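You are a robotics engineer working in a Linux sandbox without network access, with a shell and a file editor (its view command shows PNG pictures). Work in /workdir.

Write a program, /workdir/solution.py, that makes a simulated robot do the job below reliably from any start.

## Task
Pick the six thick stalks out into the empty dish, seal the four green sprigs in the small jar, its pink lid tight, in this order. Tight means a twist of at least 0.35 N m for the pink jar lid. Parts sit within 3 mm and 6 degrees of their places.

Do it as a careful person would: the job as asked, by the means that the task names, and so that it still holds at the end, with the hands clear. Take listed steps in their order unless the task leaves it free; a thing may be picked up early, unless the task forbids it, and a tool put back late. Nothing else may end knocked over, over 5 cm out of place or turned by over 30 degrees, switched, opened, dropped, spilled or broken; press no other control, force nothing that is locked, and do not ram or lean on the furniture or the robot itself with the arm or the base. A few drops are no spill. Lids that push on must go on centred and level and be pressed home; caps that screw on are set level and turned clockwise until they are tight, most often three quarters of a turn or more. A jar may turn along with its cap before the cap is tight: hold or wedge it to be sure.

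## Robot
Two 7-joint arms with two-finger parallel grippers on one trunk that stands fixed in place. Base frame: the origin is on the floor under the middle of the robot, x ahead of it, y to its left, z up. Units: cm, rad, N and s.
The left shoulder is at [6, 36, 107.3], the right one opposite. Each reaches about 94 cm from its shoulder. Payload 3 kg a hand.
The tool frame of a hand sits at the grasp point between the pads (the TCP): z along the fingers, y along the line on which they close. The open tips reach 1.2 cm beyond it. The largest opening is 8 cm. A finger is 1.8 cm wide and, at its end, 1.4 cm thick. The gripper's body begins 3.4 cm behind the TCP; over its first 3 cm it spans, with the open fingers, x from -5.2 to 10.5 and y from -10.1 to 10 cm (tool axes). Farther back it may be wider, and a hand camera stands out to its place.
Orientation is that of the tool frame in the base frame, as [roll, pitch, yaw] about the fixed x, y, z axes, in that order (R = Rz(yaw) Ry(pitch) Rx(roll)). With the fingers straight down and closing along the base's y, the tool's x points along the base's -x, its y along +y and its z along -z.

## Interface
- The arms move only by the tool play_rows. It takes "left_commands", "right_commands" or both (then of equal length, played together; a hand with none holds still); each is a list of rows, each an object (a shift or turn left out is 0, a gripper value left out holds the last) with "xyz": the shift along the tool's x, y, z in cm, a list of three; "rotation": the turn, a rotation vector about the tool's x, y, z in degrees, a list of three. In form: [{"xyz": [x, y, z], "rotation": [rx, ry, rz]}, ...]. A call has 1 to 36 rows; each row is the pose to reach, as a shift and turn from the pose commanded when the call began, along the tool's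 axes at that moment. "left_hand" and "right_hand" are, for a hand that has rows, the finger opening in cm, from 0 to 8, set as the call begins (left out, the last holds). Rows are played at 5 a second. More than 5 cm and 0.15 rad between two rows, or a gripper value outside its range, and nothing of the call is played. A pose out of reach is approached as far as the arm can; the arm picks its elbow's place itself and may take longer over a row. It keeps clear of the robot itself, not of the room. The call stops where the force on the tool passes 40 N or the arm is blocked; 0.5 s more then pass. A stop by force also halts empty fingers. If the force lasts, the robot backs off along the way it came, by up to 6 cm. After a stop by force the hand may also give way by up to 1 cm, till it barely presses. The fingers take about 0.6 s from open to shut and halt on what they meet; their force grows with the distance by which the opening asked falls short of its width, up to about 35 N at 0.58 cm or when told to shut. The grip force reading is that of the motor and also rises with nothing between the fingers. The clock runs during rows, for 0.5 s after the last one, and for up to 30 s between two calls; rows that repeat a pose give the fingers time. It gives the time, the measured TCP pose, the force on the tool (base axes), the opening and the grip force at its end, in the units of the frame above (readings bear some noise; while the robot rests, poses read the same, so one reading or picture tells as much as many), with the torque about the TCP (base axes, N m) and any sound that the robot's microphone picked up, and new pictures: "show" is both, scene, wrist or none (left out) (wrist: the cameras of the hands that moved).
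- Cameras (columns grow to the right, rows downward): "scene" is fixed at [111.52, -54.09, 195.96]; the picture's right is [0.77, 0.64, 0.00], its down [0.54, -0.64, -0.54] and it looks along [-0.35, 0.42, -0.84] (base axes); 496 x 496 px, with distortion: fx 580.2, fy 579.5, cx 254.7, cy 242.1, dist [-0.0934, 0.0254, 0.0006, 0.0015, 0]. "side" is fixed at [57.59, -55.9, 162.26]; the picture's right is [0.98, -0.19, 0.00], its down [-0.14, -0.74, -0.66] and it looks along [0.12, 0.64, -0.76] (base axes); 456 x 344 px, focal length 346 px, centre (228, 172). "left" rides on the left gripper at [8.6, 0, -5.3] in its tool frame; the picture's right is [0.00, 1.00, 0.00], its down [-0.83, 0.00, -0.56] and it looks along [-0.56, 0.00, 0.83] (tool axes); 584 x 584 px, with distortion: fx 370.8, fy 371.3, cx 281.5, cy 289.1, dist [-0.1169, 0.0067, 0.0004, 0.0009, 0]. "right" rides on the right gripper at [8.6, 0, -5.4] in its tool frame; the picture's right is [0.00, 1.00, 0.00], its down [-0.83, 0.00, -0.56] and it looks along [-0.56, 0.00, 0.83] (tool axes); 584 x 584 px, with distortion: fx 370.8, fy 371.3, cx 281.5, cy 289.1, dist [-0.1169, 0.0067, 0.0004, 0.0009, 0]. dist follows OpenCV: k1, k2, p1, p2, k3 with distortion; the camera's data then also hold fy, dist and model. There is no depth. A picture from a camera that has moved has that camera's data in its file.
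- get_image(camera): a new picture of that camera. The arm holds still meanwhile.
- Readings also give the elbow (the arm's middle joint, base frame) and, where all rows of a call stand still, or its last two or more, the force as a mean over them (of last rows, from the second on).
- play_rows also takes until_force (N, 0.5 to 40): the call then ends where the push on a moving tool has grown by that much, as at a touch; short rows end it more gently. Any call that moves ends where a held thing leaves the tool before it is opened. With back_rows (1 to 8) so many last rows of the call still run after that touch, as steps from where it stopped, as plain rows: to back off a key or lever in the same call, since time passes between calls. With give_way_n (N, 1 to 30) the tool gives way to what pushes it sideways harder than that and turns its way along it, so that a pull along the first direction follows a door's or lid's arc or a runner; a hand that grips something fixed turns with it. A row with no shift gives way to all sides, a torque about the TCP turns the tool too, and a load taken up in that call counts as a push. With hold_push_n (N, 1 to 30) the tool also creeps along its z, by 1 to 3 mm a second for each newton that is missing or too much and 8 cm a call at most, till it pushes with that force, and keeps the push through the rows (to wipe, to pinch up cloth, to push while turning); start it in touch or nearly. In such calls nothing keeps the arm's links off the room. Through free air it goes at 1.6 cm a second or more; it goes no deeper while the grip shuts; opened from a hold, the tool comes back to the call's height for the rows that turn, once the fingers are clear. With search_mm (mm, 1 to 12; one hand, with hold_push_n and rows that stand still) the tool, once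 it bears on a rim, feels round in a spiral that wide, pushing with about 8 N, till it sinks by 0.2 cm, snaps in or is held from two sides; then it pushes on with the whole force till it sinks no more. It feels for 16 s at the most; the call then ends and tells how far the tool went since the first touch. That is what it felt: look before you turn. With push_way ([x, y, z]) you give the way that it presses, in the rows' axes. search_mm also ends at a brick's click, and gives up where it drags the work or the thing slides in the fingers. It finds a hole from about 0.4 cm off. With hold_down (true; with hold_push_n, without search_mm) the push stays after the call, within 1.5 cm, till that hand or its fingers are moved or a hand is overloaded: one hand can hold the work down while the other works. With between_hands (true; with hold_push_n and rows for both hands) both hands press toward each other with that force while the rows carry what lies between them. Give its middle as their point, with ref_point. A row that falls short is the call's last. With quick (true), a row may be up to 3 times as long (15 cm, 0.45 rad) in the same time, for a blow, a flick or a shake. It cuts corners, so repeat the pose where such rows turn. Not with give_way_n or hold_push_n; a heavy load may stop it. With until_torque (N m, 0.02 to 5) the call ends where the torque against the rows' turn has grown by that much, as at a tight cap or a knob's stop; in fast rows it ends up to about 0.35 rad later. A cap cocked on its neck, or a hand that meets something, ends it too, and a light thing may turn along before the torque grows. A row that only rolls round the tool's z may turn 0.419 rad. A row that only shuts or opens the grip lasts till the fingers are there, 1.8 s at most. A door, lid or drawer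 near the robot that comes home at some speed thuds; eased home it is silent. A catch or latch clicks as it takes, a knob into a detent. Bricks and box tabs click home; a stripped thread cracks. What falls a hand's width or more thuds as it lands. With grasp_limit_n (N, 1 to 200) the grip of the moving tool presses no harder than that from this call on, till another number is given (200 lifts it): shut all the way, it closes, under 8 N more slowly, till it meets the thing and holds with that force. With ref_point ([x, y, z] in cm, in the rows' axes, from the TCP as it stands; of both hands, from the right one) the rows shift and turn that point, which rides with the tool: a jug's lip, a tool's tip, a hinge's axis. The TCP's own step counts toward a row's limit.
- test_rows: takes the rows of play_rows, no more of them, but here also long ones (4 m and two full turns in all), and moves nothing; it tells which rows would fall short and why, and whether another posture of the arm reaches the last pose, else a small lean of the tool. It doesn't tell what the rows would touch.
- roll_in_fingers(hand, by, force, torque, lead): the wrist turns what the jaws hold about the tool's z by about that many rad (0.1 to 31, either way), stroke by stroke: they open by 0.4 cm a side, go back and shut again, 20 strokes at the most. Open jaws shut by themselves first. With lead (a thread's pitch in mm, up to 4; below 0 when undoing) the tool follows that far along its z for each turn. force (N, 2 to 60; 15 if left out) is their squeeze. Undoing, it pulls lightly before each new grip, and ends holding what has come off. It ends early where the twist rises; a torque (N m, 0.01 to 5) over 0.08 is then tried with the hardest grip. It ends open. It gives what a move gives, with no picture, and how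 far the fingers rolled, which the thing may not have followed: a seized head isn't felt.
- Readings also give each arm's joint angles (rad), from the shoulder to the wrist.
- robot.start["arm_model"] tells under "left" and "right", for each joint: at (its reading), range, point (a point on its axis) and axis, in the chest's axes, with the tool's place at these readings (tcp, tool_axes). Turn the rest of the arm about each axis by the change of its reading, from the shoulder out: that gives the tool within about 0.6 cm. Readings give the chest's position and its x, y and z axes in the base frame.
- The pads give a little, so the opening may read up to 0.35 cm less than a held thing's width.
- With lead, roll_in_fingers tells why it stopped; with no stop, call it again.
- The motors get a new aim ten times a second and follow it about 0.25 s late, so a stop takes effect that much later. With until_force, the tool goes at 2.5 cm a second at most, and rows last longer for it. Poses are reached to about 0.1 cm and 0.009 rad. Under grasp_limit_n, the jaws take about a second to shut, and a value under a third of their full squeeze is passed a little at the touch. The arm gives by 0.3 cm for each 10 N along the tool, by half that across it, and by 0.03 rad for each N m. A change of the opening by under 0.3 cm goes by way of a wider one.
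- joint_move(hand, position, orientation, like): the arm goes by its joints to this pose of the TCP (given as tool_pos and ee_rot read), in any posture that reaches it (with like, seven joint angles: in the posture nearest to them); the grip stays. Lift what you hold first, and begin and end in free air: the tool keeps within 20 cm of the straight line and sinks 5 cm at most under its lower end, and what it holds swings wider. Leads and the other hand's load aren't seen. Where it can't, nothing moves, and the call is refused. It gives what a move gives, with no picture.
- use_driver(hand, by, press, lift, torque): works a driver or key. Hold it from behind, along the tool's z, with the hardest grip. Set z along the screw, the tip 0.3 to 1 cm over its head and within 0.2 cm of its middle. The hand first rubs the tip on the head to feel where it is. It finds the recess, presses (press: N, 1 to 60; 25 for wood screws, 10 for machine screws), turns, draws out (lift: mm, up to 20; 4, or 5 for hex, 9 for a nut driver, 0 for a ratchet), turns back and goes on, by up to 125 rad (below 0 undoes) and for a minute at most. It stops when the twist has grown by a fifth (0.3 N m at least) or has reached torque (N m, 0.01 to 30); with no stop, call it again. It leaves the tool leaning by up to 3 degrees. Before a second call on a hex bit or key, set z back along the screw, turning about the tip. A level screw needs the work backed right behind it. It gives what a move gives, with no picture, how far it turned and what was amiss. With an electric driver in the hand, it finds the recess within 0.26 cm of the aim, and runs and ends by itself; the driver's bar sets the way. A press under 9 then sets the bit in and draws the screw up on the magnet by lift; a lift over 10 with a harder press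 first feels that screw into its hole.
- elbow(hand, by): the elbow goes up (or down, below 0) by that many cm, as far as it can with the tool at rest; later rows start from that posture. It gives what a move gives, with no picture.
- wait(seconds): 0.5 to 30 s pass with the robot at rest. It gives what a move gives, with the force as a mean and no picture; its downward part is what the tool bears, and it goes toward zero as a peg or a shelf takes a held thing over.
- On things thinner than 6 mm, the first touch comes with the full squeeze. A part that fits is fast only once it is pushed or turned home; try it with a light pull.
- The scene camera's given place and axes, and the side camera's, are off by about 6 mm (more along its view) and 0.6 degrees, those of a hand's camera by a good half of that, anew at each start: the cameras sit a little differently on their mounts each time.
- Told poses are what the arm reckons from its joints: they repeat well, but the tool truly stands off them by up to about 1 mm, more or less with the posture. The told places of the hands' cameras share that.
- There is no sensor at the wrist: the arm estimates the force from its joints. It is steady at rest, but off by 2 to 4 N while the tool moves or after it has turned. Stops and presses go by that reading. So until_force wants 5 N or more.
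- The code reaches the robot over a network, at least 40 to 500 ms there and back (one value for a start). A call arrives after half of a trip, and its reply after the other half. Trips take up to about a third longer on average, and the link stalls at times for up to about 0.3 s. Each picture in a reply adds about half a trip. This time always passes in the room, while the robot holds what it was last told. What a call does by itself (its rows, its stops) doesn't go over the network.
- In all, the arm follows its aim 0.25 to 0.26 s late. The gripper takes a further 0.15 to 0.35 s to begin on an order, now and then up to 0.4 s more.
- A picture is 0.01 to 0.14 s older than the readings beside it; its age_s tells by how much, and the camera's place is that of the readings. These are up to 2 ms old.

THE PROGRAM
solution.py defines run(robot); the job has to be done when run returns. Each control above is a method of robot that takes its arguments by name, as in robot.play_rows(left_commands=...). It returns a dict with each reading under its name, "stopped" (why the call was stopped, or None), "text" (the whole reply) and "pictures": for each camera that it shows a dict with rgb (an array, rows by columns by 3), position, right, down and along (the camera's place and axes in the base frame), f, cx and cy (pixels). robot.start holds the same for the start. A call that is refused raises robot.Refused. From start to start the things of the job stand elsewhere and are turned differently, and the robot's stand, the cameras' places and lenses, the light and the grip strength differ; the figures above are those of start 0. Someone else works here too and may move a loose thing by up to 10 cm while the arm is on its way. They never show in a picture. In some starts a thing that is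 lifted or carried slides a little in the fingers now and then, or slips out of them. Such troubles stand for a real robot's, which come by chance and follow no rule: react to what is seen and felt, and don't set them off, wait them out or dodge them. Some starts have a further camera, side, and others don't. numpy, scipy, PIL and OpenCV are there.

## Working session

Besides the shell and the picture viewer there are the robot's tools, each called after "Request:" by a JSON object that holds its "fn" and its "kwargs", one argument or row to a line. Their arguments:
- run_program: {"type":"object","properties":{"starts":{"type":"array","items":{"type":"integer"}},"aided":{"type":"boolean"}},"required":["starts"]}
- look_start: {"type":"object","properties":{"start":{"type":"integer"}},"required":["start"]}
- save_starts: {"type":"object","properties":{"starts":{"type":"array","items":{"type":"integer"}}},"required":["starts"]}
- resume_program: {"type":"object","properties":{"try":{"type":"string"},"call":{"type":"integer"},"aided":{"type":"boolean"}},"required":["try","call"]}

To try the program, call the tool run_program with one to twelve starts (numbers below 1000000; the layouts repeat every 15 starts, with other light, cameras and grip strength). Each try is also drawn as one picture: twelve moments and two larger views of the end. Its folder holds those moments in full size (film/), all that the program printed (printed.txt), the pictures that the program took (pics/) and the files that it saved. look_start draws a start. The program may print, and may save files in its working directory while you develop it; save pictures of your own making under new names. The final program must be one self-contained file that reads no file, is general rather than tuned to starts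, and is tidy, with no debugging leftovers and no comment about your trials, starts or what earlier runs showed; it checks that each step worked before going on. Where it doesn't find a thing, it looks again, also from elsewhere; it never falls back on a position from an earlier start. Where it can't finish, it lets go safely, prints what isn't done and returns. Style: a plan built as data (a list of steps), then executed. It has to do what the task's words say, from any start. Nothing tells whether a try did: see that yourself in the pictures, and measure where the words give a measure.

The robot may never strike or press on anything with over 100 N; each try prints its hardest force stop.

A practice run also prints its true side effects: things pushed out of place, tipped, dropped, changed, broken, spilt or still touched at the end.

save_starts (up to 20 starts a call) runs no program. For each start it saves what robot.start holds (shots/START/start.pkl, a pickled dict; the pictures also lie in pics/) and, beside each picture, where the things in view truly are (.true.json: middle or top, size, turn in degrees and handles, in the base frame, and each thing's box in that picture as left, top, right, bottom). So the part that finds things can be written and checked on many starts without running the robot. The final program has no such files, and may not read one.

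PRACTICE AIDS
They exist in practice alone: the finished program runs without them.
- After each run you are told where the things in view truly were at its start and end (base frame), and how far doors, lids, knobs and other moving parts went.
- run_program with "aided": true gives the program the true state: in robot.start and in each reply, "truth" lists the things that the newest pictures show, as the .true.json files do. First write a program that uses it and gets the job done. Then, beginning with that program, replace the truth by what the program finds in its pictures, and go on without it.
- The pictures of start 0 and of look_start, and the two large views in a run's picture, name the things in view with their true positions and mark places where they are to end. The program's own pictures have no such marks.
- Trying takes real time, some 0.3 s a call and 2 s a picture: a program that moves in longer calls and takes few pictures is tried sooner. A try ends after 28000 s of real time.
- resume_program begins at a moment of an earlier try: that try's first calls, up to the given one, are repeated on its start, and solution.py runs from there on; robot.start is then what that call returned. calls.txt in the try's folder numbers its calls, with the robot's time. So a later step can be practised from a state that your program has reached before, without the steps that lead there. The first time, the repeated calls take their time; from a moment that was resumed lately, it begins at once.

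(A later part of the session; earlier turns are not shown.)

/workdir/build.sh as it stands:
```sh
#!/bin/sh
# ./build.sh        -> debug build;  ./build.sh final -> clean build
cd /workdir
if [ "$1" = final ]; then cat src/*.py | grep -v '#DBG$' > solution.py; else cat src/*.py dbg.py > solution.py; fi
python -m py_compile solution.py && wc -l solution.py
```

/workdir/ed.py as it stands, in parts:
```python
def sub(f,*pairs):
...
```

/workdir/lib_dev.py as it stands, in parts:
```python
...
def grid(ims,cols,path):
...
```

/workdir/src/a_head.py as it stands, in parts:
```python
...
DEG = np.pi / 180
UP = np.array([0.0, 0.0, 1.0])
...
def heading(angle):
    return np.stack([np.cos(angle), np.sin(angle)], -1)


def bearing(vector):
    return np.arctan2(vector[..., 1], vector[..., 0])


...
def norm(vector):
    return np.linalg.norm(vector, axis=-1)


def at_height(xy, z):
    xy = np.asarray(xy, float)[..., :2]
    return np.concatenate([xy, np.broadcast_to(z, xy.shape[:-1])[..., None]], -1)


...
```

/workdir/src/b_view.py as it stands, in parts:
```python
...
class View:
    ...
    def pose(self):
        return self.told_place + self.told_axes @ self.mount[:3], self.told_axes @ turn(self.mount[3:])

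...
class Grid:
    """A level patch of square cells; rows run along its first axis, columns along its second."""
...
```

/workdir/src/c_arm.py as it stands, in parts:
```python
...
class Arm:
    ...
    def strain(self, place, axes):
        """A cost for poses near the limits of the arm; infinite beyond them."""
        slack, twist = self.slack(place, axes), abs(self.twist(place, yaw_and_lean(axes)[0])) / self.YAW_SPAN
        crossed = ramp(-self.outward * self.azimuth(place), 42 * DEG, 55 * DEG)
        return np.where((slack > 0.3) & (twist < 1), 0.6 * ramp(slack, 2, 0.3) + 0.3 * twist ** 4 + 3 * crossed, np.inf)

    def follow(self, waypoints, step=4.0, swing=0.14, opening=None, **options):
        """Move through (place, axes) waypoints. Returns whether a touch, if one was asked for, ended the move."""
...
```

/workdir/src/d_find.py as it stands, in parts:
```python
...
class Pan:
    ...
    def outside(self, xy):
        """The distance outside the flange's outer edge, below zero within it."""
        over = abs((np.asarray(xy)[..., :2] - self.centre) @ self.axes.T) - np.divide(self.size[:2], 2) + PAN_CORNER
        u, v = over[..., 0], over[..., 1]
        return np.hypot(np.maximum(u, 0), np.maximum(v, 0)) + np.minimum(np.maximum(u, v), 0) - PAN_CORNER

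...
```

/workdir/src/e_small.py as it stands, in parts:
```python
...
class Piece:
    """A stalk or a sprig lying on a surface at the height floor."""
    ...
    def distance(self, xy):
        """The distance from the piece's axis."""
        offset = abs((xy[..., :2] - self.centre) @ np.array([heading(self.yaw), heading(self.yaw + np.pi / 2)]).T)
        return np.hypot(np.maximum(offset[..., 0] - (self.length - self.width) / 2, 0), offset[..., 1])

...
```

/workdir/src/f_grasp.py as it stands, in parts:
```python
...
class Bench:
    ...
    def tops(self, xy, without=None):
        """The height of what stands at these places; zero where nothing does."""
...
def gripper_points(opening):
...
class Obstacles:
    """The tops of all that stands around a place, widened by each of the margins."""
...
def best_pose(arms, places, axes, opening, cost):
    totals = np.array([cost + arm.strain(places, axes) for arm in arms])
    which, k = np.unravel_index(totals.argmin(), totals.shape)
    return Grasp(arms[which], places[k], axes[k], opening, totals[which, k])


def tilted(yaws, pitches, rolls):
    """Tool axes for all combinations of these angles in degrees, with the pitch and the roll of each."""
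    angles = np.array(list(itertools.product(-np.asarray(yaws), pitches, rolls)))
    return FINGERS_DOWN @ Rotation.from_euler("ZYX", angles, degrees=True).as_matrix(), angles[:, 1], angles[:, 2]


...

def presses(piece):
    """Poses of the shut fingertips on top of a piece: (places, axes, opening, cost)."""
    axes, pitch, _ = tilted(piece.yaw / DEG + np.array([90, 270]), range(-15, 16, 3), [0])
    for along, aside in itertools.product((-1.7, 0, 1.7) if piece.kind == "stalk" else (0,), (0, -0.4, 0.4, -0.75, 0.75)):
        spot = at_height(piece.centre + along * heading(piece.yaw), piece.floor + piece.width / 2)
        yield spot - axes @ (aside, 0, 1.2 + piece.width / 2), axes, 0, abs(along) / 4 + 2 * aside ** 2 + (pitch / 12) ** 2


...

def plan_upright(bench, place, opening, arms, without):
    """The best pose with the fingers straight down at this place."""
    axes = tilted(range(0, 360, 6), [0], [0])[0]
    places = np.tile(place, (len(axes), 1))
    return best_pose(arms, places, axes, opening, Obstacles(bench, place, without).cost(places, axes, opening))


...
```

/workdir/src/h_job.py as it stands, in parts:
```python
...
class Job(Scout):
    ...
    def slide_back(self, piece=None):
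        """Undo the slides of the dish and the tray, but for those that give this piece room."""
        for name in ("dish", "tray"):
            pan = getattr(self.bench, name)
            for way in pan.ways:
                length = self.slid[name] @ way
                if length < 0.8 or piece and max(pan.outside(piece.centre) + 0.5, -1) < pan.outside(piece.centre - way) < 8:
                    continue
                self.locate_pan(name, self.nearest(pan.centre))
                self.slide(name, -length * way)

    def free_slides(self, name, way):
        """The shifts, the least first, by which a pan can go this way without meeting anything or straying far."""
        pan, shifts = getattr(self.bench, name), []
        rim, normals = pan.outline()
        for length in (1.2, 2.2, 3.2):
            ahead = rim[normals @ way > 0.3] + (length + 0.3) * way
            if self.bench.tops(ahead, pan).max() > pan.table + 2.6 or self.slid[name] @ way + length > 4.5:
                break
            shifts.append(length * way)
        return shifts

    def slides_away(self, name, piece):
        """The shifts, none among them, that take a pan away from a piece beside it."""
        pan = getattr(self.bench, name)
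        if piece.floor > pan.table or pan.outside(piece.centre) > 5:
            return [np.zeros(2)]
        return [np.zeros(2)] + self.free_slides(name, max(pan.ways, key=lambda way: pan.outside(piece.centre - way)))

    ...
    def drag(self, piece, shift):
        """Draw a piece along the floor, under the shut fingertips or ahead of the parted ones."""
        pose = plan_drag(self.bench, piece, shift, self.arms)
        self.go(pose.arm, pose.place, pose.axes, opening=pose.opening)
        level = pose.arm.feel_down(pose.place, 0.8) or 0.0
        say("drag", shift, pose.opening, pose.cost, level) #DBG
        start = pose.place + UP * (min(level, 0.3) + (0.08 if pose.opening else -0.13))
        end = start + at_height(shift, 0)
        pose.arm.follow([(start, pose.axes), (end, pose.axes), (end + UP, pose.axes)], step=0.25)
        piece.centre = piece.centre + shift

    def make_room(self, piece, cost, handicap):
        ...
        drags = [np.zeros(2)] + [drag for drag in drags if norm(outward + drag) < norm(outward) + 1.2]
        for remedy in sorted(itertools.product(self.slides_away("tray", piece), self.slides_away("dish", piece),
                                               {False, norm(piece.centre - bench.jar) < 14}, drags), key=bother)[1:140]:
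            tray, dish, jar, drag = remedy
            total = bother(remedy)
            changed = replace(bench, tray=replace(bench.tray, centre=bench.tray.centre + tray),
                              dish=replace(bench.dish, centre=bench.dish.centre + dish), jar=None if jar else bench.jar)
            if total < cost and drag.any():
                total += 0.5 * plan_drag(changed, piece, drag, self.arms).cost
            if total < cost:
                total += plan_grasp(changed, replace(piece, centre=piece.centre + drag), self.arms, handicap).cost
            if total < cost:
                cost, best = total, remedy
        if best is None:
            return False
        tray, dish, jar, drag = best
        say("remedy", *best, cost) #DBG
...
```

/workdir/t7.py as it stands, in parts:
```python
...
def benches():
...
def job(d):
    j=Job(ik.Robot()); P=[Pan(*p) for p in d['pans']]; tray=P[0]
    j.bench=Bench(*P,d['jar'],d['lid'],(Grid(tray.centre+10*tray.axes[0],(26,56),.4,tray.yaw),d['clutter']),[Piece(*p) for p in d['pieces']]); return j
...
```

```bash
cd /workdir && cat src/e_small.py src/g_look.py
```

```text
# ---------------------------------------------------------------- finding stalks and sprigs

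@dataclass(eq=False)
class Piece:
    """A stalk or a sprig lying on a surface at the height floor."""
    kind: str
    centre: np.ndarray
    yaw: float
    floor: float
    score: float
    length: float
    leaves: tuple = None
    put_down: int = 0

    @property
    def width(self):
        return STALK_WIDTH if self.kind == "stalk" else SPRIG_WIDTH

    def distance(self, xy):
        """The distance from the piece's axis."""
        offset = abs((xy[..., :2] - self.centre) @ np.array([heading(self.yaw), heading(self.yaw + np.pi / 2)]).T)
        return np.hypot(np.maximum(offset[..., 0] - (self.length - self.width) / 2, 0), offset[..., 1])

    def matches(self, other):
        """Whether the other may be another sighting of this piece."""
        aligned = self.kind == "sprig" or abs(wrap(self.yaw - other.yaw, np.pi)) < 0.45
        return self.kind == other.kind and aligned and self.distance(other.centre) < 1.0

    def litter(self, xy):
        """How surely leaves lie at these places near the piece."""
        if self.leaves is None:
            return np.zeros(xy.shape[:-1])
        grid, share = self.leaves
        return share[grid.cells(xy)] * (self.distance(xy) > 0.4)


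def floor_at(pans, xy):
    return pans[0].table + PAN_FLOOR * np.any([pan.outside(xy) < -2 for pan in pans], 0)


def sightings(views, pans, grid, lift):
    """For each view that sees some of the grid: the view, the grid's points and how well it sees each."""
    points = at_height(grid.xy, floor_at(pans, grid.xy) + lift)
    for view in views:
        weight = np.float32(view.sample(points, view.light)[1])
        seen = points[weight > 0]
        weight[weight > 0] = np.all([pan.shows(seen, view.eye) for pan in pans], 0) * np.minimum(
            1, (26 / norm(seen - view.eye)) ** 4)
        if weight.max() > 0.1:
            yield view, points, weight


def grain(rgb):
    """The direction across the local edges as (cos, sin) of twice its angle, short where it is unclear."""
    level = np.log(blur(rgb, 0.7) + 10)
    u, v = np.gradient(level, axis=(0, 1))
    uu, uv, vv = (blur(product.mean(2), 0.8) for product in (u * u, u * v, v * v))
    return np.array([uu - vv, 2 * uv]) / (uu + vv + 1e-4)


def trimmed(stalk):
    """The stalk with the middle and the length that its ends give, if both lie bare."""
    grid, tan = stalk.leaves
    steps = np.arange(-110, 111) * 0.05
    line = stalk.centre + steps[:, None] * heading(stalk.yaw)
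    band = line + np.linspace(-0.2, 0.2, 5)[:, None, None] * heading(stalk.yaw + np.pi / 2)
    runs = ndimage.label(tan[grid.cells(band)].max(0) > 0.45)[0]
    run = steps[runs == runs[110]]
    if not runs[110] or not 6.0 < np.ptp(run) < 7.7:
        return stalk
    return replace(stalk, centre=stalk.centre + run.mean() * heading(stalk.yaw), length=np.ptp(run))


def find_stalks(views, pans, grid):
    """Straight tan rods, which leaves may partly cover, the likeliest first."""
    def layer(view, points, weight):
        tan = view.sample(points, view.tint("tan"))[0]
        return np.array([tan, *grain(view.sample(points)[0])]), weight * ~mirror

    mirror = np.any([abs(pan.outside(grid.xy) + 2.2) < 0.65 for pan in pans], 0)
    maps, seen = fuse(itertools.starmap(layer, sightings(views, pans, grid, STALK_WIDTH / 2)), 0.03)
    if not np.any(seen):
        return []
    maps = np.float32(np.dstack([*maps, seen < 0.05]))
    size = int(np.hypot(*grid.shape)) + 2

    def along(image, length, width):
        return cv2.blur(image, tuple(2 * int(extent / grid.cell / 2) + 1 for extent in (width, length)))

    best, best_yaw = np.zeros(grid.shape, np.float32), np.zeros(grid.shape)
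    for angle in np.arange(0, 180, 3):
        spin = cv2.getRotationMatrix2D(grid.middle[::-1].tolist(), -float(angle), 1)
        spin[:, 2] += size / 2 - grid.middle[::-1]
        tan, cos, sin, hidden = cv2.split(cv2.warpAffine(maps, spin, (size, size)))
        lined = -(cos * np.float32(np.cos(2 * angle * DEG)) + sin * np.float32(np.sin(2 * angle * DEG)))
        core = ramp(along(tan, 0.3, 0.25), 0.15, 0.6)
        flank = along(tan, 0.6, 0.3)
        flanks = [np.roll(flank, side * round(0.65 / grid.cell), 1) for side in (-1, 1)]
        bare = core * ramp(along(lined, 0.8, 0.6), 0.35, 0.8) * (1 - 0.25 * (flanks[0] + flanks[1]))
        score = along(bare - 1.5 * np.maximum(1 - core - hidden, 0), 6.2, 0)
        score = cv2.warpAffine(score, spin, grid.shape[::-1], flags=cv2.INTER_LINEAR | cv2.WARP_INVERSE_MAP)
        best_yaw[score > best] = angle * DEG + bearing(grid.axes[0])
        best = np.maximum(best, score * ~mirror)
    find_stalks.dbg = maps, best.copy() #DBG
    stalks = []
    while best.max() > 0.06 and len(stalks) < 25:
        cell = np.unravel_index(best.argmax(), best.shape)
        centre, yaw = grid.xy[cell], best_yaw[cell]
        stalks.append(trimmed(Piece("stalk", centre, yaw, float(floor_at(pans, centre)), float(best[cell]),
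                                    STALK_LENGTH, (grid, maps[..., 0]))))
        offset = abs((grid.xy - centre) @ np.array([heading(yaw), heading(yaw + np.pi / 2)]).T)
        parallel = abs(wrap(best_yaw - yaw, np.pi)) < 20 * DEG
        best[(offset[..., 0] < np.where(parallel, 5.5, 1)) & (offset[..., 1] < 0.5 + 0.08 * offset[..., 0])] = 0
    return stalks


def past_jar(points, eye, jar):
    """Whether points are seen without looking through what lies in the jar."""
    if jar is None:
        return True
    slant = (eye - points)[..., :2] / (eye[2] - points[..., 2:])
    return np.all([norm(points[..., :2] + slant * rise - jar) > JAR_RADIUS for rise in (-1, 0, 2, 4)], 0)


def blobs(views, pans, grid, colour, lift, jar=None):
    """The patches on which the views agree that they have this colour: (cells' places, agreement)."""
    share = fuse(((view.sample(points, view.tint(colour))[0], weight * past_jar(points, view.eye, jar))
                  for view, points, weight in sightings(views, pans, grid, lift)), 0.03)[0]
    labels, count = ndimage.label(blur(share + np.zeros(grid.shape), 0.12 / grid.cell) > 0.4)
    return [(grid.xy[labels == k], share[labels == k].mean()) for k in range(1, count + 1)]


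def find_sprigs(views, pans, grid, jar):
    sprigs = []
    for cells, share in blobs(views, pans, grid, "green", 1.1, jar):
        area = len(cells) * grid.cell ** 2
        if 0.8 < area < 16:
            centre = cells.mean(0)
            axis = np.linalg.eigh(np.cov(cells.T))[1][:, 1]
            ahead = (cells - centre) @ axis > 0
            for part in [cells] if area < 8.5 else [cells[ahead], cells[~ahead]]:
                yaw = bearing(np.linalg.eigh(np.cov(part.T))[1][:, 1])
                sprigs.append(Piece("sprig", part.mean(0), yaw, float(floor_at(pans, centre)),
                                    share * min(area / 4.5, 1), SPRIG_LENGTH))
    return sorted(sprigs, key=lambda sprig: -sprig.score)


def find_lid(views, pans, grid, lift):
    """The middle of the pink lid whose top is this high, or None."""
    fits = [fit_lid(views, cells.mean(0), floor_at(pans, cells.mean(0)) + lift)
            for cells, _ in blobs(views, pans, grid, "pink", lift) if 12 < len(cells) * grid.cell ** 2 < 50]
    centre, score = max(fits, key=lambda fit: fit[1], default=(None, 0))
    say("lid", centre, score) #DBG
    return centre if score > 0.35 else None


def find_clutter(views, table, grid, unknown):
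    """The tops of whatever stands on the unknown cells: space is free where bare table shows behind it."""
    def bare(view):
        light, ok = view.sample(at_height(grid.xy, table), view.light)
        usual = np.percentile(light[ok & unknown] if (ok & unknown).any() else view.light, 40)
        return np.float32((view.light < usual + 0.45) * view.tint("grey"))

    images = [bare(view) for view in views]
    tops, solid = np.zeros(grid.shape), unknown
    for z in table + np.arange(0.5, TRAVEL_HEIGHT - 2, 0.5):
        free, seen = fuse(view.sample(at_height(grid.xy, z), image) for view, image in zip(views, images))
        solid = solid & (free < (0.3 if z < table + 2 else 0.08)) & (seen > 2)
        tops[solid] = z
    labels, count = ndimage.label(ndimage.binary_opening(tops > table + 1))
    return np.array([0] + [np.percentile(tops[labels == k], 20) + 0.3 for k in range(1, count + 1)])[labels]


# ---------------------------------------------------------------- looking the bench over

# First views from high up: (reach from the shoulder, degrees outward), in rounds.
OVERVIEW = [[(42, 20), (48, 2), (55, -12), (61, -23)], [(50, 55), (55, 35), (61, 18)], [(40, -35), (50, -35), (61, -5)]]
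# Views of the bench: (beyond the tray's middle, to its left, distance, turn of the hand, slant), angles in degrees.
SURVEY = ([(-8, left, 30, 0, 12) for left in (-30, -10, 10, 30)] + [(22, left, 32, 0, 28) for left in (30, 16, 2, -14)]
          + [(0, left, 20, 80, 15) for left in (-7, 7)] + [(13, left, 33, 165, -6) for left in (30, 10, -10, -30)]
          + [(0, left, 20, 165, 8) for left in (-7, 7)])
WIDER_SURVEY = [(beyond, left, 32, spin, 8) for left in (-44, 48) for beyond, spin in ((-6, 0), (8, 150))]


class Scout:
    """The robot's arms, and what their cameras have seen of the bench."""

    def __init__(self, robot):
        self.robot = robot
        self.arms = [Arm(robot, side) for side in ("left", "right")]
        self.out = list(self.arms)
        self.bench, self.surveys = None, 0

    @property
    def ceiling(self):
        return self.bench.table + TRAVEL_HEIGHT if self.bench else 0.0

    def nearest(self, xy):
        return min(self.arms, key=lambda arm: norm(xy[:2] - arm.shoulder[:2]))

    def use(self, *arms):
        """Park whichever arm is not wanted over the bench."""
        for arm in self.out:
            if arm not in arms:
                azimuth = arm.azimuth(self.bench.tray.centre) + arm.outward * 58 * DEG
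                place = at_height(arm.shoulder[:2] + 61 * heading(azimuth), self.bench.table + 38)
                arm.untangle(self.ceiling + 12)
                arm.travel(place, attitude(azimuth), place[2])
        self.out = list(arms)

    def go(self, arm, place, axes, **options):
        """Bring an arm over a place, no lower than the height at which it clears everything."""
        self.use(arm)
        arm.untangle(self.ceiling + 12)
        arm.travel(at_height(place, max(place[2], self.ceiling)), axes, self.ceiling, **options)

    def look(self, arm, target, distance, yaw, oblique, **options):
        self.go(arm, *arm.viewpoint(target, distance, yaw, oblique * DEG), **options)
        return arm.picture()

    def look_round(self, arm, target, distance, count=3):
        twists = np.linspace(-1, 1, count) * (count - 1) / count * np.pi
        return [self.look(arm, target, distance, arm.yaw_for(target, twist), 14)
                for twist in (twists if arm.twist(arm.place, arm.yaw) < 0 else -twists)]

    def find_tray(self):
        """Look the bench over from high up, which also gives the table's height."""
        views = []
        for stations in OVERVIEW:
            for arm in self.arms:
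                for reach, azimuth in stations + [(35, 20)]:
                    way = heading(arm.outward * azimuth * DEG)
                    place = arm.shoulder + at_height(reach * way, 13)
                    arm.travel(place, attitude(bearing(way), -10 * DEG * way), place[2], opening=8)
                    views += [arm.picture()] if reach > 35 else []
            for table in itertools.islice(surfaces(calibrate(views)), 4):
                tray = find_pan(views, TRAY_SIZE, table, Grid((55, 0), (55, 95), 0.3))
                say("first table", table, tray and (tray.centre, tray.score)) #DBG
                if tray:
                    self.bench = Bench(tray.facing(bearing(tray.centre)))
                    return
        raise Failed("the tray is not in sight")

    def survey(self):
        """Look at the whole bench from near and find everything anew. Each repeat looks wider and from elsewhere."""
        bench, again = self.bench, self.surveys
        self.surveys += 1
        middle = bench.tray.centre + min(again, 3) * heading(2.4 * again)
        views = []
        for arm in sorted(self.arms, key=lambda arm: arm not in self.out):
            for beyond, left, distance, spin, oblique in SURVEY + WIDER_SURVEY * (again > 0):
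                xy = middle + np.dot((beyond, left), bench.tray.axes)
                if self.nearest(xy) is arm:
                    yaw = arm.azimuth(xy) - arm.outward * spin * DEG + 0.4 * np.sin(2.4 * again)
                    views.append(self.look(arm, at_height(xy, bench.table), distance, yaw, oblique, opening=8))
        if bench.dish is None:
            self.tune_cameras(views)
        coarse, medium, fine = (Grid(bench.tray.centre + 2 * bench.tray.axes[0], (29 if again else 21, 54), cell,
                                     bench.tray.yaw) for cell in (0.3, 0.12, 0.08))
        tray = find_pan(views, TRAY_SIZE, bench.table, coarse)
        dish = tray and find_pan(views, DISH_SIZE, bench.table, coarse, tray)
        jar, score = find_mouth(views, medium, bench.table + JAR_HEIGHT, JAR_MOUTH)
        say("survey", again, "table", bench.table, "tray", tray and (tray.centre, tray.score), "dish", dish and (dish.centre, dish.score), "jar", jar, score) #DBG
        if not dish or score < 0.25:
            raise Failed("the tray, the dish or the jar is not in sight")
        bench.tray, bench.dish, bench.jar = tray.facing(bench.tray.yaw), dish, jar
        bench.lid = find_lid(views, bench.pans, medium, LID_HEIGHT)
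        bench.pieces = self.loose("stalk", views, fine) + self.loose("sprig", views, medium)
        say(" ".join(describe(p) for p in bench.pieces)) #DBG
        bench.clutter = self.map_clutter(views)

    def tune_cameras(self, views):
        """Refine the cameras' mounts and the table's height, and take the bare table as grey."""
        tray = self.bench.tray
        tray.table = next(surfaces(calibrate(views)), tray.table)
        around = Grid(tray.centre, (16, 30), 0.5, tray.yaw).xy
        around = at_height(around[tray.outside(around) > 3], tray.table)[None]
        for camera in {view.camera for view in views}:
            samples = [view.sample(around, view.chroma()) for view in views if view.camera is camera]
            camera.cast = camera.cast + np.median(np.concatenate([chroma[ok] for chroma, ok in samples]), 0)

    def map_clutter(self, views):
        """The tops of the things that are no part of the job. The open glass jar shows by its mouth alone."""
        bench, tray = self.bench, self.bench.tray
        grid = Grid(tray.centre + 10 * tray.axes[0], (26, 56), 0.4, tray.yaw)
        known = [(grid.xy - tray.centre) @ tray.axes[0] < -TRAY_SIZE[0] / 2]
        known += [pan.outside(grid.xy) < 1.5 for pan in bench.pans]
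        known += [norm(grid.xy - centre) < 4 for centre in (bench.jar, bench.lid) if centre is not None]
        known += [piece.distance(grid.xy) < piece.width / 2 + 1 for piece in bench.pieces if piece.score > 0.5]
        tops = find_clutter(views, bench.table, grid, ~np.any(known, 0))
        behind = Grid(tray.centre + 25 * tray.axes[0], (12, 40), 0.12, tray.yaw)
        glass, score = find_mouth(views, behind, bench.table + BIG_JAR_HEIGHT, BIG_JAR_MOUTH)
        say("big jar", glass, score) #DBG
        if score > 0.27:
            tops[norm(grid.xy - glass) < BIG_JAR_RADIUS + 0.6] = bench.table + BIG_JAR_HEIGHT + 0.5
        return grid, tops

    def loose(self, kind, views, grid):
        """The pieces of a kind on the grid that are not yet in their vessel."""
        bench = self.bench
        if kind == "sprig":
            return find_sprigs(views, bench.pans, grid, bench.jar)
        return [stalk for stalk in find_stalks(views, bench.pans, grid) if bench.dish.outside(stalk.centre) > -2]

    def search(self, kind, xy):
        """Find the pieces of a kind around a place anew. Returns how many more of them lie there than were known."""
        def near(piece):
            return piece.kind == kind and norm(piece.centre - xy[:2]) < 12.5

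        bench = self.bench
        views = self.look_round(self.nearest(xy), at_height(xy, bench.table), 26)
        found = list(filter(near, self.loose(kind, views, Grid(xy, 16, 0.08))))
        gain = sum(piece.score > 0.4 for piece in found) - sum(piece.score > 0.4 for piece in filter(near, bench.pieces))
        bench.pieces = [piece for piece in bench.pieces if not near(piece)] + found
        say("search", xy, gain, " ".join(describe(p) for p in found)) #DBG
        return gain

    def place_pan(self, name, pan):
        """Note a pan's new place; what lies in it has gone along."""
        was = getattr(self.bench, name)
        for piece in self.bench.pieces:
            if was.outside(piece.centre) < -2:
                piece.centre = piece.centre + pan.centre - was.centre
        setattr(self.bench, name, pan.facing(was.yaw))

    def locate_pan(self, name, arm, views=None):
        """Find the tray or the dish again. Returns the views that show it."""
        bench, pan = self.bench, getattr(self.bench, name)
        target = at_height(pan.centre, pan.top)
        views = views or [self.look(arm, target, pan.size[1] + 3, arm.yaw, 12)]
        found, score = fit_pan(views, pan, 0.15)
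        say("  ", name, found.centre, found.yaw / DEG, score) #DBG
        if score < 0.58:
            views = self.look_round(arm, target, 36)
            found = find_pan(views, pan.size, pan.table, Grid(target, 34, 0.3), bench.tray if name == "dish" else None)
            say("  refound", found and (found.centre, found.yaw / DEG, found.score)) #DBG
        if not found:
            raise Failed(f"the {name} is not in sight")
        self.place_pan(name, found)
        return views

    def locate_jar(self, arm, count=1):
        """Find the open jar again, from so many sides. Returns how far it is from where it was."""
        bench, was, top = self.bench, self.bench.jar, self.bench.table + JAR_HEIGHT
        mouth = at_height(was, top)
        for _ in range(3):
            views = self.look_round(arm, mouth, 15, count) if count > 1 else [self.look(arm, mouth, 15, arm.yaw, 20)]
            found, score = find_mouth(views, Grid(mouth, 5, 0.04), top, JAR_MOUTH)
            say("jar", found, score, error("sample jar", found)) #DBG
            if score > 0.09 and norm(found - mouth[:2]) < 0.7:
                bench.jar = found
                return norm(found - was)
            views = self.look_round(arm, at_height(was, top), 28, 4)
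            mouth = at_height(find_mouth(views, Grid(was, 16, 0.1), top, JAR_MOUTH)[0], top)
        raise Failed("the jar is not in sight")

    def locate_lid(self, arm, xy, height):
        """Find the lid near a place, its top this high over the table."""
        bench = self.bench
        for distance in (20, 32, 20, 20):
            views = self.look_round(arm, at_height(xy, bench.table + height), distance, 2 if distance == 20 else 3)
            found = find_lid(views, bench.pans, Grid(xy, 16, 0.15), height)
            if found is not None and norm(found - xy) < 1.5 and distance == 20:
                say(error("pink jar lid", found)) #DBG
                return found
            xy = xy if found is None else found
        raise Failed("the lid is not in sight")

    def sight_piece(self, piece, views):
        """The piece as these views show it, near where it is thought to lie."""
        found = [other for other in self.loose(piece.kind, views, Grid(piece.centre, 7, 0.06, piece.yaw))
                 if piece.matches(other)]
        note_sighting(piece, views) #DBG
        if not found:
            raise Failed(f"no {piece.kind} lies there")
        say("  sight", describe(found[0])) #DBG
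        return found[0]

    def inspect(self, piece):
        """Look at a piece from close by, and at the vessels that stand near it."""
        bench, arm = self.bench, self.nearest(piece.centre)
        if norm(piece.centre - bench.jar) < 18:
            self.locate_jar(arm)
        views = self.look_round(arm, at_height(piece.centre, piece.floor), 19, 2 if piece.score > 0.7 else 3)
        for name in ("tray", "dish"):
            if abs(getattr(bench, name).outside(piece.centre)) < 6:
                self.locate_pan(name, arm, views)
        return self.sight_piece(piece, views), views

    def stalks_in_dish(self, views):
        dish = self.bench.dish
        stalks = find_stalks(views, self.bench.pans, Grid(dish.centre, np.divide(dish.size[:2], 2), 0.08, dish.yaw))
        say("  in dish", np.array([stalk.score for stalk in stalks])) #DBG
        return [stalk for stalk in stalks if stalk.score > 0.42 and dish.outside(stalk.centre) < -2]

    def carries_leaves(self, arm):
        """Whether tan shows beside the held piece both here and against the bare table beyond the tray."""
        tray = self.bench.tray
        views = [arm.picture(), self.look(arm, at_height(tray.centre + 6 * tray.axes[0], tray.top), 18, tray.yaw, 32)]
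        grid = Grid((1, 0), (2.5, 1.5), 0.04)
        tan = np.min([view.in_hand("tan", grid, 0.8) for view in views], 0)
        leaves = ndimage.binary_opening((tan > 0.3) & (abs(grid.xy[..., 1]) > 0.4), iterations=3)
        say("  leaves", leaves.sum() * grid.cell ** 2) #DBG
        return leaves.sum() * grid.cell ** 2 > 0.22
```

```bash
cd /workdir && cat t14.py t7.py dbg.py dev.py ed.py
```

```text
from t7 import *
import dev
dev.say=lambda *a:None
def trial(d,p0,c,tag):
    j=job(d); b=j.bench; b.pieces=[q for q in b.pieces if norm(q.centre-p0.centre)>.1 and (p0.kind=='stalk' or q.kind=='sprig')]
    p=replace(p0,centre=c); acts=[]
    sp=c+np.linspace(-.5,.5,7)[:,None]*p.length*heading(p.yaw); ring=(sp[:,None]+p.width/2*heading(np.arange(4)*np.pi/2)).reshape(-1,2)
    out=np.min([q.outside(ring) for q in b.pans],0)
    if p.floor>76.1:
        if out.max()>-2.7: return
    elif out.min()<-1: return
    if replace(b,tray=replace(b.tray,centre=np.zeros(2)),dish=None).tops(ring).max()>0: return
    def slide(n,s): acts.append((n,s)); setattr(b,n,replace(getattr(b,n),centre=getattr(b,n).centre+s)); j.slid[n]=j.slid[n]+s
    def mj(a): acts.append(('jar',)); b.jar=np.array([40.,90])
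    def drag(p,s): q=plan_drag(b,p,s,j.arms); acts.append(('rake' if q.opening else 'press',s,np.round(q.axes[2,:2]/DEG))); p.centre=p.centre+s
    j.slide=slide; j.set_jar_aside=mj; j.drag=drag; t=time.time()
    for bear in (2.2,3,4,np.inf):
        g=plan_grasp(b,p,j.arms,lambda a:0)
        if g.cost<=bear or not j.make_room(p,g.cost,lambda a:0): break
    if g.cost>3.2 or any(a[0]=='rake' for a in acts): print(tag,p.kind,(c-b.tray.centre)@b.tray.axes.T,round(p.yaw/DEG),'r%.0f'%min(norm(c-a.shoulder[:2]) for a in j.arms),'out%.1f'%out.min(),g.dbg if g.cost<9 else 'INF',*[x for a in acts for x in a],'%ds'%(time.time()-t),flush=True)
    return True
if __name__=='__main__':
  rng=np.random.default_rng(int(sys.argv[1])); n=0
  for k,d in benches().items():
    for p in job(d).bench.pieces:
        if k==6 and p.centre[0]>83 and sys.argv[1]=='0': trial(d,p,np.array([91.9,8.3]),'81')
        for _ in range(6):
            if trial(d,p,p.centre+rng.uniform(4,10)*heading(rng.uniform(0,7)),k): n+=1; break
  print(n,'trials')
from dev import *
import ik,sys
def benches():
    if os.path.exists('v/benches.pkl'): return pickle.load(open('v/benches.pkl','rb'))
    out={}
    for r in RUNS:
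        k=int(r.split('start')[1])%15; V,T,M=data(r); P=pans(T)
        if glob.glob('runs/016_start%d'%(45+k)) and k!=2:
            L=full('016_start%d'%(45+k)); V=[L['view'](i) for i in L['idx']('survey') if L['pics'][i]['surveys']==1]
        pcs=[(n.split()[1],np.array(t['centre'][:2]),t['yaw']*DEG,float(floor_at(P,np.array(t['centre'][:2]))),1.,max(t['size']) if 'stalk' in n else 3.1) for n in('thick stalk','green sprig') for t in T[n]]
        d=dict(pans=[(p.centre,p.yaw,p.size,p.table) for p in P],jar=np.array(T['sample jar'][0]['centre'][:2]),lid=np.array(T['pink jar lid'][0]['centre'][:2]),pieces=pcs,clutter=None)
        j=job(d); g,t=j.map_clutter(V); d['clutter']=t; out[k]=d
    pickle.dump(out,open('v/benches.pkl','wb')); return out
def job(d):
    j=Job(ik.Robot()); P=[Pan(*p) for p in d['pans']]; tray=P[0]
    j.bench=Bench(*P,d['jar'],d['lid'],(Grid(tray.centre+10*tray.axes[0],(26,56),.4,tray.yaw),d['clutter']),[Piece(*p) for p in d['pieces']]); return j
if __name__=='__main__':
  for k,d in benches().items():
    if sys.argv[1:] and str(k) not in sys.argv[1:]: continue
    j=job(d); b=j.bench; o=[]
    for p in list(b.pieces):
        j=job(d); b=j.bench; b.pieces=[q for q in b.pieces if norm(q.centre-p.centre)>.1 and (p.kind=='stalk' or q.kind=='sprig')]
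        g=plan_grasp(b,p,j.arms,lambda a:0)
        if g.cost>2:
            acts=[]
            def slide(n,s): acts.append((n,s)); setattr(b,n,replace(getattr(b,n),centre=getattr(b,n).centre+s))
            def mj(s): acts.append(('jar',s)); b.jar=s
            j.slide=slide; j.move_jar=mj; j.make_room(p,g.cost,lambda a:0); g2=plan_grasp(b,p,j.arms,lambda a:0)
            print(k,p.kind,p.centre,round(p.yaw/DEG),'out %.1f'%min(q.outside(p.centre) for q in job(d).bench.pans),'%.1f ->'%g.cost,g2.dbg,*[x for a in acts for x in a],flush=True)

import pickle, time, sys, traceback
np.set_printoptions(precision=2, suppress=True, linewidth=200)
LOG = dict(pics=[], sight=[]); TRUTH = {}; CLOCK = [0]; VIEWS = {}; SEEN = set()
def say(*a): print("%4d" % CLOCK[0], *[("%.2f" % x if isinstance(x, (float, np.floating)) else x) for x in a])
def key_of(t): return t["name"]
def note_truth(r):
    for t in r.get("truth") or []:
        ts = TRUTH.setdefault(t["name"], [])
        ts[:] = [o for o in ts if t["name"] in ("thick stalk", "green sprig") and norm(np.subtract(o["centre"], t["centre"])) > 1.5] + [t]
def note_reply(arm):
    r = arm.reply; CLOCK[0] = r["clock"]
    st = r["stopped"]
    LOG.setdefault("q", []).append((CLOCK[0], arm.side, arm.measured()[0], arm.read("joint angles"), float(arm.slack(arm.place, arm.axes)), arm.read("ft_force"), arm.width, sys._getframe(2).f_code.co_name, sys._getframe(3).f_code.co_name))
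    if st and "as much as was asked" not in st: say("STOP", arm.side, st, arm.place, arm.width)
    for l in r["text"].split("\n"):
        if any(w in l for w in ("reach", "sound", "heard", "thud", "crack")): say("TEXT", arm.side, l[:200], sys._getframe(3).f_code.co_name, sys._getframe(4).f_code.co_name)
def note_picture(arm, r):
    note_truth(r); f = sys._getframe(2); tags = []
    while f and f.f_code.co_name != "run": tags.append(f.f_code.co_name); f = f.f_back
    p = r["pictures"][arm.side]; VIEWS[tuple(p["position"])] = len(LOG["pics"])
    LOG["pics"].append(dict(tags=tags, cam=arm.side, pic={k: v for k, v in p.items() if k != "rgb"}, pose=arm.measured(), width=arm.width, truth=r.get("truth"), known=pickle.loads(pickle.dumps(TRUTH)), clock=CLOCK[0], surveys=JOB[0].surveys,
        pans=JOB[0].bench and [(p.centre, p.yaw, p.size, p.table) for p in JOB[0].bench.pans], jar=JOB[0].bench and JOB[0].bench.jar))
def note_sighting(piece, views):
    LOG["sight"].append(dict(piece=(piece.kind, piece.centre, piece.yaw, piece.floor, piece.score, piece.length), views=[VIEWS[tuple(v.told_place)] for v in views]))
def error(name, xy):
    return xy is not None and name in TRUTH and "err %s" % (xy - TRUTH[name][-1]["centre"][:2])
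def describe(p):
    s = "%s%.2f@%.1f,%.1f" % (p.kind[:2], p.score, *p.centre)
    ts = TRUTH.get("thick stalk" if p.kind == "stalk" else "green sprig")
    if ts:
        t = min(ts, key=lambda t: norm(p.centre - t["centre"][:2])); y = t["yaw"] * DEG; d = p.centre - t["centre"][:2]
        s += "(%.1f,%.2f,%d)" % (d @ heading(y), d @ heading(y + np.pi / 2), wrap(p.yaw - y, np.pi) / DEG) if norm(d) < 3.5 else "(none)"
    return s
JOB = []
_init = Job.__init__
def _new(self, robot): _init(self, robot); JOB.append(self)
Job.__init__ = _new
_run = run
def run(robot):
    import io, contextlib
    note_truth(robot.start); t0 = time.time(); out = io.StringIO()
    with contextlib.redirect_stdout(out):
        try: _run(robot)
        except Exception: traceback.print_exc(file=out)
    LOG["cams"] = {a.side: (a.camera.mount, a.camera.cast) for a in JOB[0].arms}
    pickle.dump(LOG, open("meta.pkl", "wb")); text = out.getvalue(); open("log.txt", "w").write(text)
    lines = text.strip().split("\n")
    print("\n".join([l[:110] for l in lines[:-1] if "SETBACK" in l or "Could not" in l][:8] + lines[-1:]), "| real %ds cpu %ds pics %d" % (time.time() - t0, time.process_time(), len(LOG["pics"])))
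from lib_dev import *
import time
for _f in sorted(glob.glob('src/*.py')): exec(compile(open(_f).read(),_f,'exec'))
RUNS=sorted(glob.glob('runs/00[678]_start*'),key=lambda r:int(r.split('start')[1])%15)
def data(r,cal=True):
    L=pickle.load(open(r+'/log.pkl','rb'))
    M={s:Camera() for s in('left','right')}
    if cal: M={k:Camera(m) for k,m in pickle.load(open('v/cal_%s.pkl'%os.path.basename(r),'rb')).items()}
    V=[]
    for l in L:
        v=View(l['pic'],M[l['cam']],l['pose'],l['width']); v.tag=l['tag']; v.cam=l['cam']; V.append(v)
    T={}
    for l in L:
        for t in l['truth'] or []:
            ts=T.setdefault(t['name'],[])
            if not any(norm(np.subtract(t['centre'],o['centre']))<.5 for o in ts): ts.append(t)
    if cal:
        tr=T['picking tray'][0]; g=Grid(tr['centre'],(16,30),.5,tr['yaw']*DEG); loc=abs((g.xy-g.centre)@g.axes.T); P=at_height(g.xy[(loc[...,0]>14)|(loc[...,1]>20)],76)[None]
        for k,c in M.items():
            S=[v.sample(P,v.chroma()) for v in V if v.cam==k]; c.cast=np.median(np.concatenate([s[ok] for s,ok in S]),0)
    return V,T,M
def pans(T): return [Pan(np.array(T[n][0]['centre'][:2]),T[n][0]['yaw']*DEG,s,76.) for n,s in(('picking tray',TRAY_SIZE),('empty steel dish',DISH_SIZE))]
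np.set_printoptions(precision=2,suppress=True,linewidth=220)
def say(*a): print(*a)
def full(r):
    r=glob.glob('runs/'+r+'*')[0] if not r.startswith('runs') else r
    L=pickle.load(open(r+'/meta.pkl','rb')); fs=[f for f in sorted(glob.glob(r+'/pics/*.png'),key=lambda f:int(os.path.basename(f).split('_')[0])) if '/000_' not in f]
    assert len(fs)==len(L['pics']),(len(fs),len(L['pics']))
    C={k:Camera(*v) for k,v in L['cams'].items()}
    import functools
    @functools.lru_cache(40)
    def view(i):
        l=L['pics'][i]; v=View(dict(l['pic'],rgb=np.array(Image.open(fs[i]).convert('RGB'))),C[l['cam']],l['pose'],l['width']); v.l=l; v.i=i
        v.pans=l['pans'] and [Pan(*p) for p in l['pans']]; return v
    L['view']=view; L['idx']=lambda *tags:[i for i,l in enumerate(L['pics']) if all(t in l['tags'] for t in tags)]
    return L
def sheet(L,idx,size=300,cols=6,path='v/a.png'):
    ims=[]
    for i in idx:
        v=L['view'](i); im=cv2.resize(v.rgb,(size,size),interpolation=cv2.INTER_AREA); cv2.putText(im,'%d t%d %s'%(i,v.l['clock'],[t for t in v.l['tags'] if 'look' not in t and '<' not in t][0]),(3,14),0,.45,(0,255,255)); ims.append(im)
    grid(ims,cols,path)
def sub(f,*pairs):
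    f='/workdir/'+(f if '.' in f else __import__('glob').glob('src/'+f+'*')[0]); s=open(f).read()
    for a,b in zip(pairs[::2],pairs[1::2]):
        if isinstance(a,tuple):
            i=s.index(a[0]); j=s.index(a[1],i+1) if a[1] else len(s); s=s[:i]+b+s[j:]
        else:
            assert s.count(a)==1,(s.count(a),a); s=s.replace(a,b)
    open(f,'w').write(s)
```

View /workdir/start0/pics/000_scene.png

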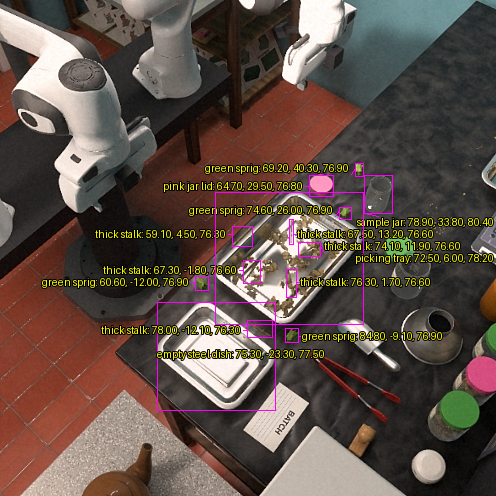

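```bash
cd /workdir
python - <<'E'
from ed import sub
sub('f',('def presses(piece):','def plan_upright'),'''def presses(piece, way):
    """Poses of the shut fingertips on top of a piece that is to go this way: (places, axes, opening, cost, run-up)."""
    axes, pitch, _ = tilted(piece.yaw / DEG + np.array([90, 270]), range(-15, 16, 3), [0])
    leaning = np.where(axes[:, :2, 2] @ way > 0.6 * abs(pitch) * DEG - 0.01, (pitch / 12) ** 2, np.inf)
    for along, aside in itertools.product((-1.7, 0, 1.7) if piece.kind == "stalk" else (0,), (0, -0.4, 0.4, -0.75, 0.75)):
        spot = at_height(piece.centre + along * heading(piece.yaw), piece.floor + piece.width / 2)
        yield spot - axes @ (aside, 0, 1.2 + piece.width / 2), axes, 0, abs(along) / 4 + 2 * aside ** 2 + leaning, 0


def rakes(piece, way):
    """The same for the parted fingertips on the floor behind the piece."""
    if piece.kind == "stalk" and abs(way @ heading(piece.yaw)) > 0.75:
        return
    across = piece.yaw + np.pi / 2 if piece.kind == "stalk" else bearing(way)
    axes, pitch, _ = tilted(across / DEG + np.array([-20, 0, 20, 160, 180, 200]), range(-44, 45, 4), [0])
    points = gripper_points(1.0) @ axes.swapaxes(1, 2)
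    lowest = points[..., 2].min(1)
    for gap in (1.6, 2.1, 2.6, 3.2):
        places = at_height(piece.centre - gap * way - 1.2 * axes[:, :2, 2], piece.floor - lowest)
        over = ((piece.distance(places[:, None] + points) < piece.width / 2 + 0.3)
                & (points[..., 2] < lowest[:, None] + piece.width)).any(1)
        yield places, axes, 1.0, np.where(over, np.inf, 0.8 + 0.3 * gap + (pitch / 40) ** 2), gap - 1 - piece.width / 2


def plan_drag(bench, piece, shift, arms):
    """The best pose from which the fingertips take a piece along the floor by shift, and their stroke."""
    obstacles, way, found = Obstacles(bench, piece.centre + shift / 2, piece), shift / norm(shift), []
    spine = at_height(piece.centre + np.linspace(-0.5, 0.5, 5)[:, None] * piece.length * heading(piece.yaw),
                      piece.floor + piece.width / 2)
    for places, axes, opening, cost, run_up in itertools.chain(presses(piece, way), rakes(piece, way)):
        stroke = at_height(shift + run_up * way, 0)
        tight = [obstacles.cost(places + t * stroke, axes, opening, spine + at_height(t * shift, 0) if t else None)
                 for t in np.linspace(0, 1, 4)]
        cost = cost + 0.4 * np.max(tight, 0)
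        found += [(best_pose([arm], places, axes, opening, cost + 0.1 * arm.strain(places + stroke, axes)), stroke)
                  for arm in arms]
    return min(found, key=lambda plan: plan[0].cost)


''')
sub('h',"pose = plan_drag(self.bench, piece, shift, self.arms)","pose, stroke = plan_drag(self.bench, piece, shift, self.arms)",
"""        end = start + at_height(shift, 0)
        pose.arm.follow([(start, pose.axes), (end, pose.axes), (end + UP, pose.axes)], step=0.25)
""","""        pose.arm.follow([(place, pose.axes) for place in (start, start + stroke, start + stroke + UP)], step=0.25)
""",
"plan_drag(changed, piece, drag, self.arms).cost","plan_drag(changed, piece, drag, self.arms)[0].cost",
"pan.outside(piece.centre - way) < 8:","pan.outside(piece.centre - way) < 16:",
("        for length in (1.2, 2.2, 3.2):","        return shifts"),"""        front = rim[normals @ way > 0.3]
        for length in (1.2, 2.2, 3.2, 4.6, 6.0):
            total = self.slid[name] @ way + length
            swept = front - np.linspace(2.6, 2.0 - length, 20)[:, None, None] * way
            if (self.bench.tops(front + (length + 0.3) * way, pan).max() > pan.table + 2.6
                    or total > (3.3 if self.bench.tops(swept[pan.outside(swept) > -2], pan).any() else 6.1)):
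                break
            shifts.append(length * way)
""",
"pan.outside(piece.centre) > 5:","pan.outside(piece.centre) > pan.size[2] * 2.4:")
sub('t14.py',"q=plan_drag(b,p,s,j.arms);","q=plan_drag(b,p,s,j.arms)[0];")
E
sed -i 's/swept = front - np.linspace(2.6, 2.0 - length, 20)\[:, None, None\] \* way/swept = front + np.linspace(-1.9, length - 1.4, 20)[:, None, None] * way/; s/self.bench.tops(swept\[pan.outside(swept) > -2\], pan)/self.bench.tops(swept, pan)/' src/h_job.py
./build.sh; (timeout 570 python t14.py 0 > v/t14_0.txt 2>&1 &) ; timeout 570 python t14.py 1 > v/t14_1.txt 2>&1; cat v/t14_0.txt v/t14_1.txt
```

```text
1810 solution.py
0 sprig [ 16.35 -17.08] 97 r87 out4.0 r sh0.0/0.0 sk90 lean[23. -7.] w4.2 c3.8 25s
4 sprig [23.15  5.14] 169 r88 out9.4 INF 1s
4 sprig [18.53  3.04] -53 r84 out5.4 l sh0.0/0.0 sk45 lean[18. -8.] w4.2 c3.3 8s
5 sprig [22.39  1.42] 171 r89 out8.6 l sh0.0/0.0 sk30 lean[29. 14.] w4.0 c3.9 1s
5 sprig [20.41  0.84] 94 r87 out8.1 l sh0.0/0.0 sk90 lean[29.  0.] w4.2 c3.4 8s
81 stalk [24.4  2.3] 53 r90 out10.6 INF 1s
6 stalk [17.61 -3.3 ] 53 r86 out3.8 INF 7s
7 stalk [19.36 10.41] 149 r83 out4.6 INF 7s
7 stalk [19.62 -8.82] -72 r85 out3.8 r sh0.0/0.0 sk90 lean[18.  0.] w8.0 c4.1 tray [-3.2 -0. ] 9s
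10 stalk [20.6   0.58] -132 r86 out3.3 l sh-0.8/0.0 sk-15 lean[29.  6.] w1.7 c4.2 tray [-3.2 -0. ] 10s
11 stalk [23.79  3.51] 82 r89 out11.8 INF 1s
12 sprig [18.77 12.81] -108 r82 out6.0 INF 8s
0 sprig [17.19 -9.95] 97 r90 out4.7 INF 8s
5 sprig [21.43 -1.58] 94 r89 out9.1 INF 9s
6 sprig [19.73 -2.52] 96 r87 out7.3 l sh0.0/0.0 sk90 lean[23. 14.] w4.2 c4.5 5s
10 stalk [22.62  1.  ] -132 r91 out8.6 INF 2s
11 stalk [21.73  5.93] 82 r84 out6.5 l sh0.0/0.0 sk-45 lean[-6. -3.] w4.1 c3.3 tray [-3.2 -0. ] rake [-1.77  1.77] [34.  0.] 11s
13 sprig [23.83  1.41] -73 r90 out11.1 INF 1s
14 stalk [19.66 11.72] -95 r83 out7.8 INF 7s
14 stalk [15.24 -3.04] 94 r84 out3.4 INF 7s
14 stalk [19.69  4.23] -117 r85 out6.5 INF 7s
147 trials
```

```bash
cd /workdir && tail -n 1 v/t14_0.txt v/t14_1.txt; cat > t15.py <<'E'
from t14 import *
B=benches(); ims=[]
for k,kind,loc,yaw in [(7,'stalk',(19.36,10.41),149),(12,'sprig',(18.77,12.81),-108),(14,'stalk',(19.66,11.72),-95),(14,'stalk',(15.24,-3.04),94),(14,'stalk',(19.69,4.23),-117),(6,'stalk',(17.61,-3.3),53)]:
    j=job(B[k]); b=j.bench; c=b.tray.centre+np.array(loc)@b.tray.axes
    p=Piece(kind,c,yaw*DEG,76.,1.,7 if kind=='stalk' else 3.1)
    print(k,[round(norm(s),1) for s in j.slides_away('tray',p)],[round(norm(s),1) for s in j.slides_away('dish',p)])
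    b.pieces.append(p)
    g=Grid(b.tray.centre+(8,0),(26,40),.14); t=b.tops(g.xy); im=cv2.applyColorMap(np.uint8(np.clip((t-75.5)*22,0,255)),cv2.COLORMAP_JET)[...,::-1].copy(); im[t==0]=0
    im[p.distance(g.xy)<p.width/2]=255
    ims.append(np.ascontiguousarray(im[::-1,::-1]))
grid(ims,3,'v/a.png')
E
python t15.py
```

```text
==> v/t14_0.txt <==
12 sprig [18.77 12.81] -108 r82 out6.0 INF 8s

==> v/t14_1.txt <==
147 trials
7 [np.float64(0.0), np.float64(1.2), np.float64(2.2), np.float64(3.2)] [np.float64(0.0)]
12 [np.float64(0.0), np.float64(1.2), np.float64(2.2), np.float64(3.2)] [np.float64(0.0)]
14 [np.float64(0.0), np.float64(1.2), np.float64(2.2), np.float64(3.2)] [np.float64(0.0)]
14 [np.float64(0.0), np.float64(1.2), np.float64(2.2), np.float64(3.2)] [np.float64(0.0)]
14 [np.float64(0.0), np.float64(1.2), np.float64(2.2), np.float64(3.2)] [np.float64(0.0)]
6 [np.float64(0.0), np.float64(1.2), np.float64(2.2), np.float64(3.2)] [np.float64(0.0)]
```

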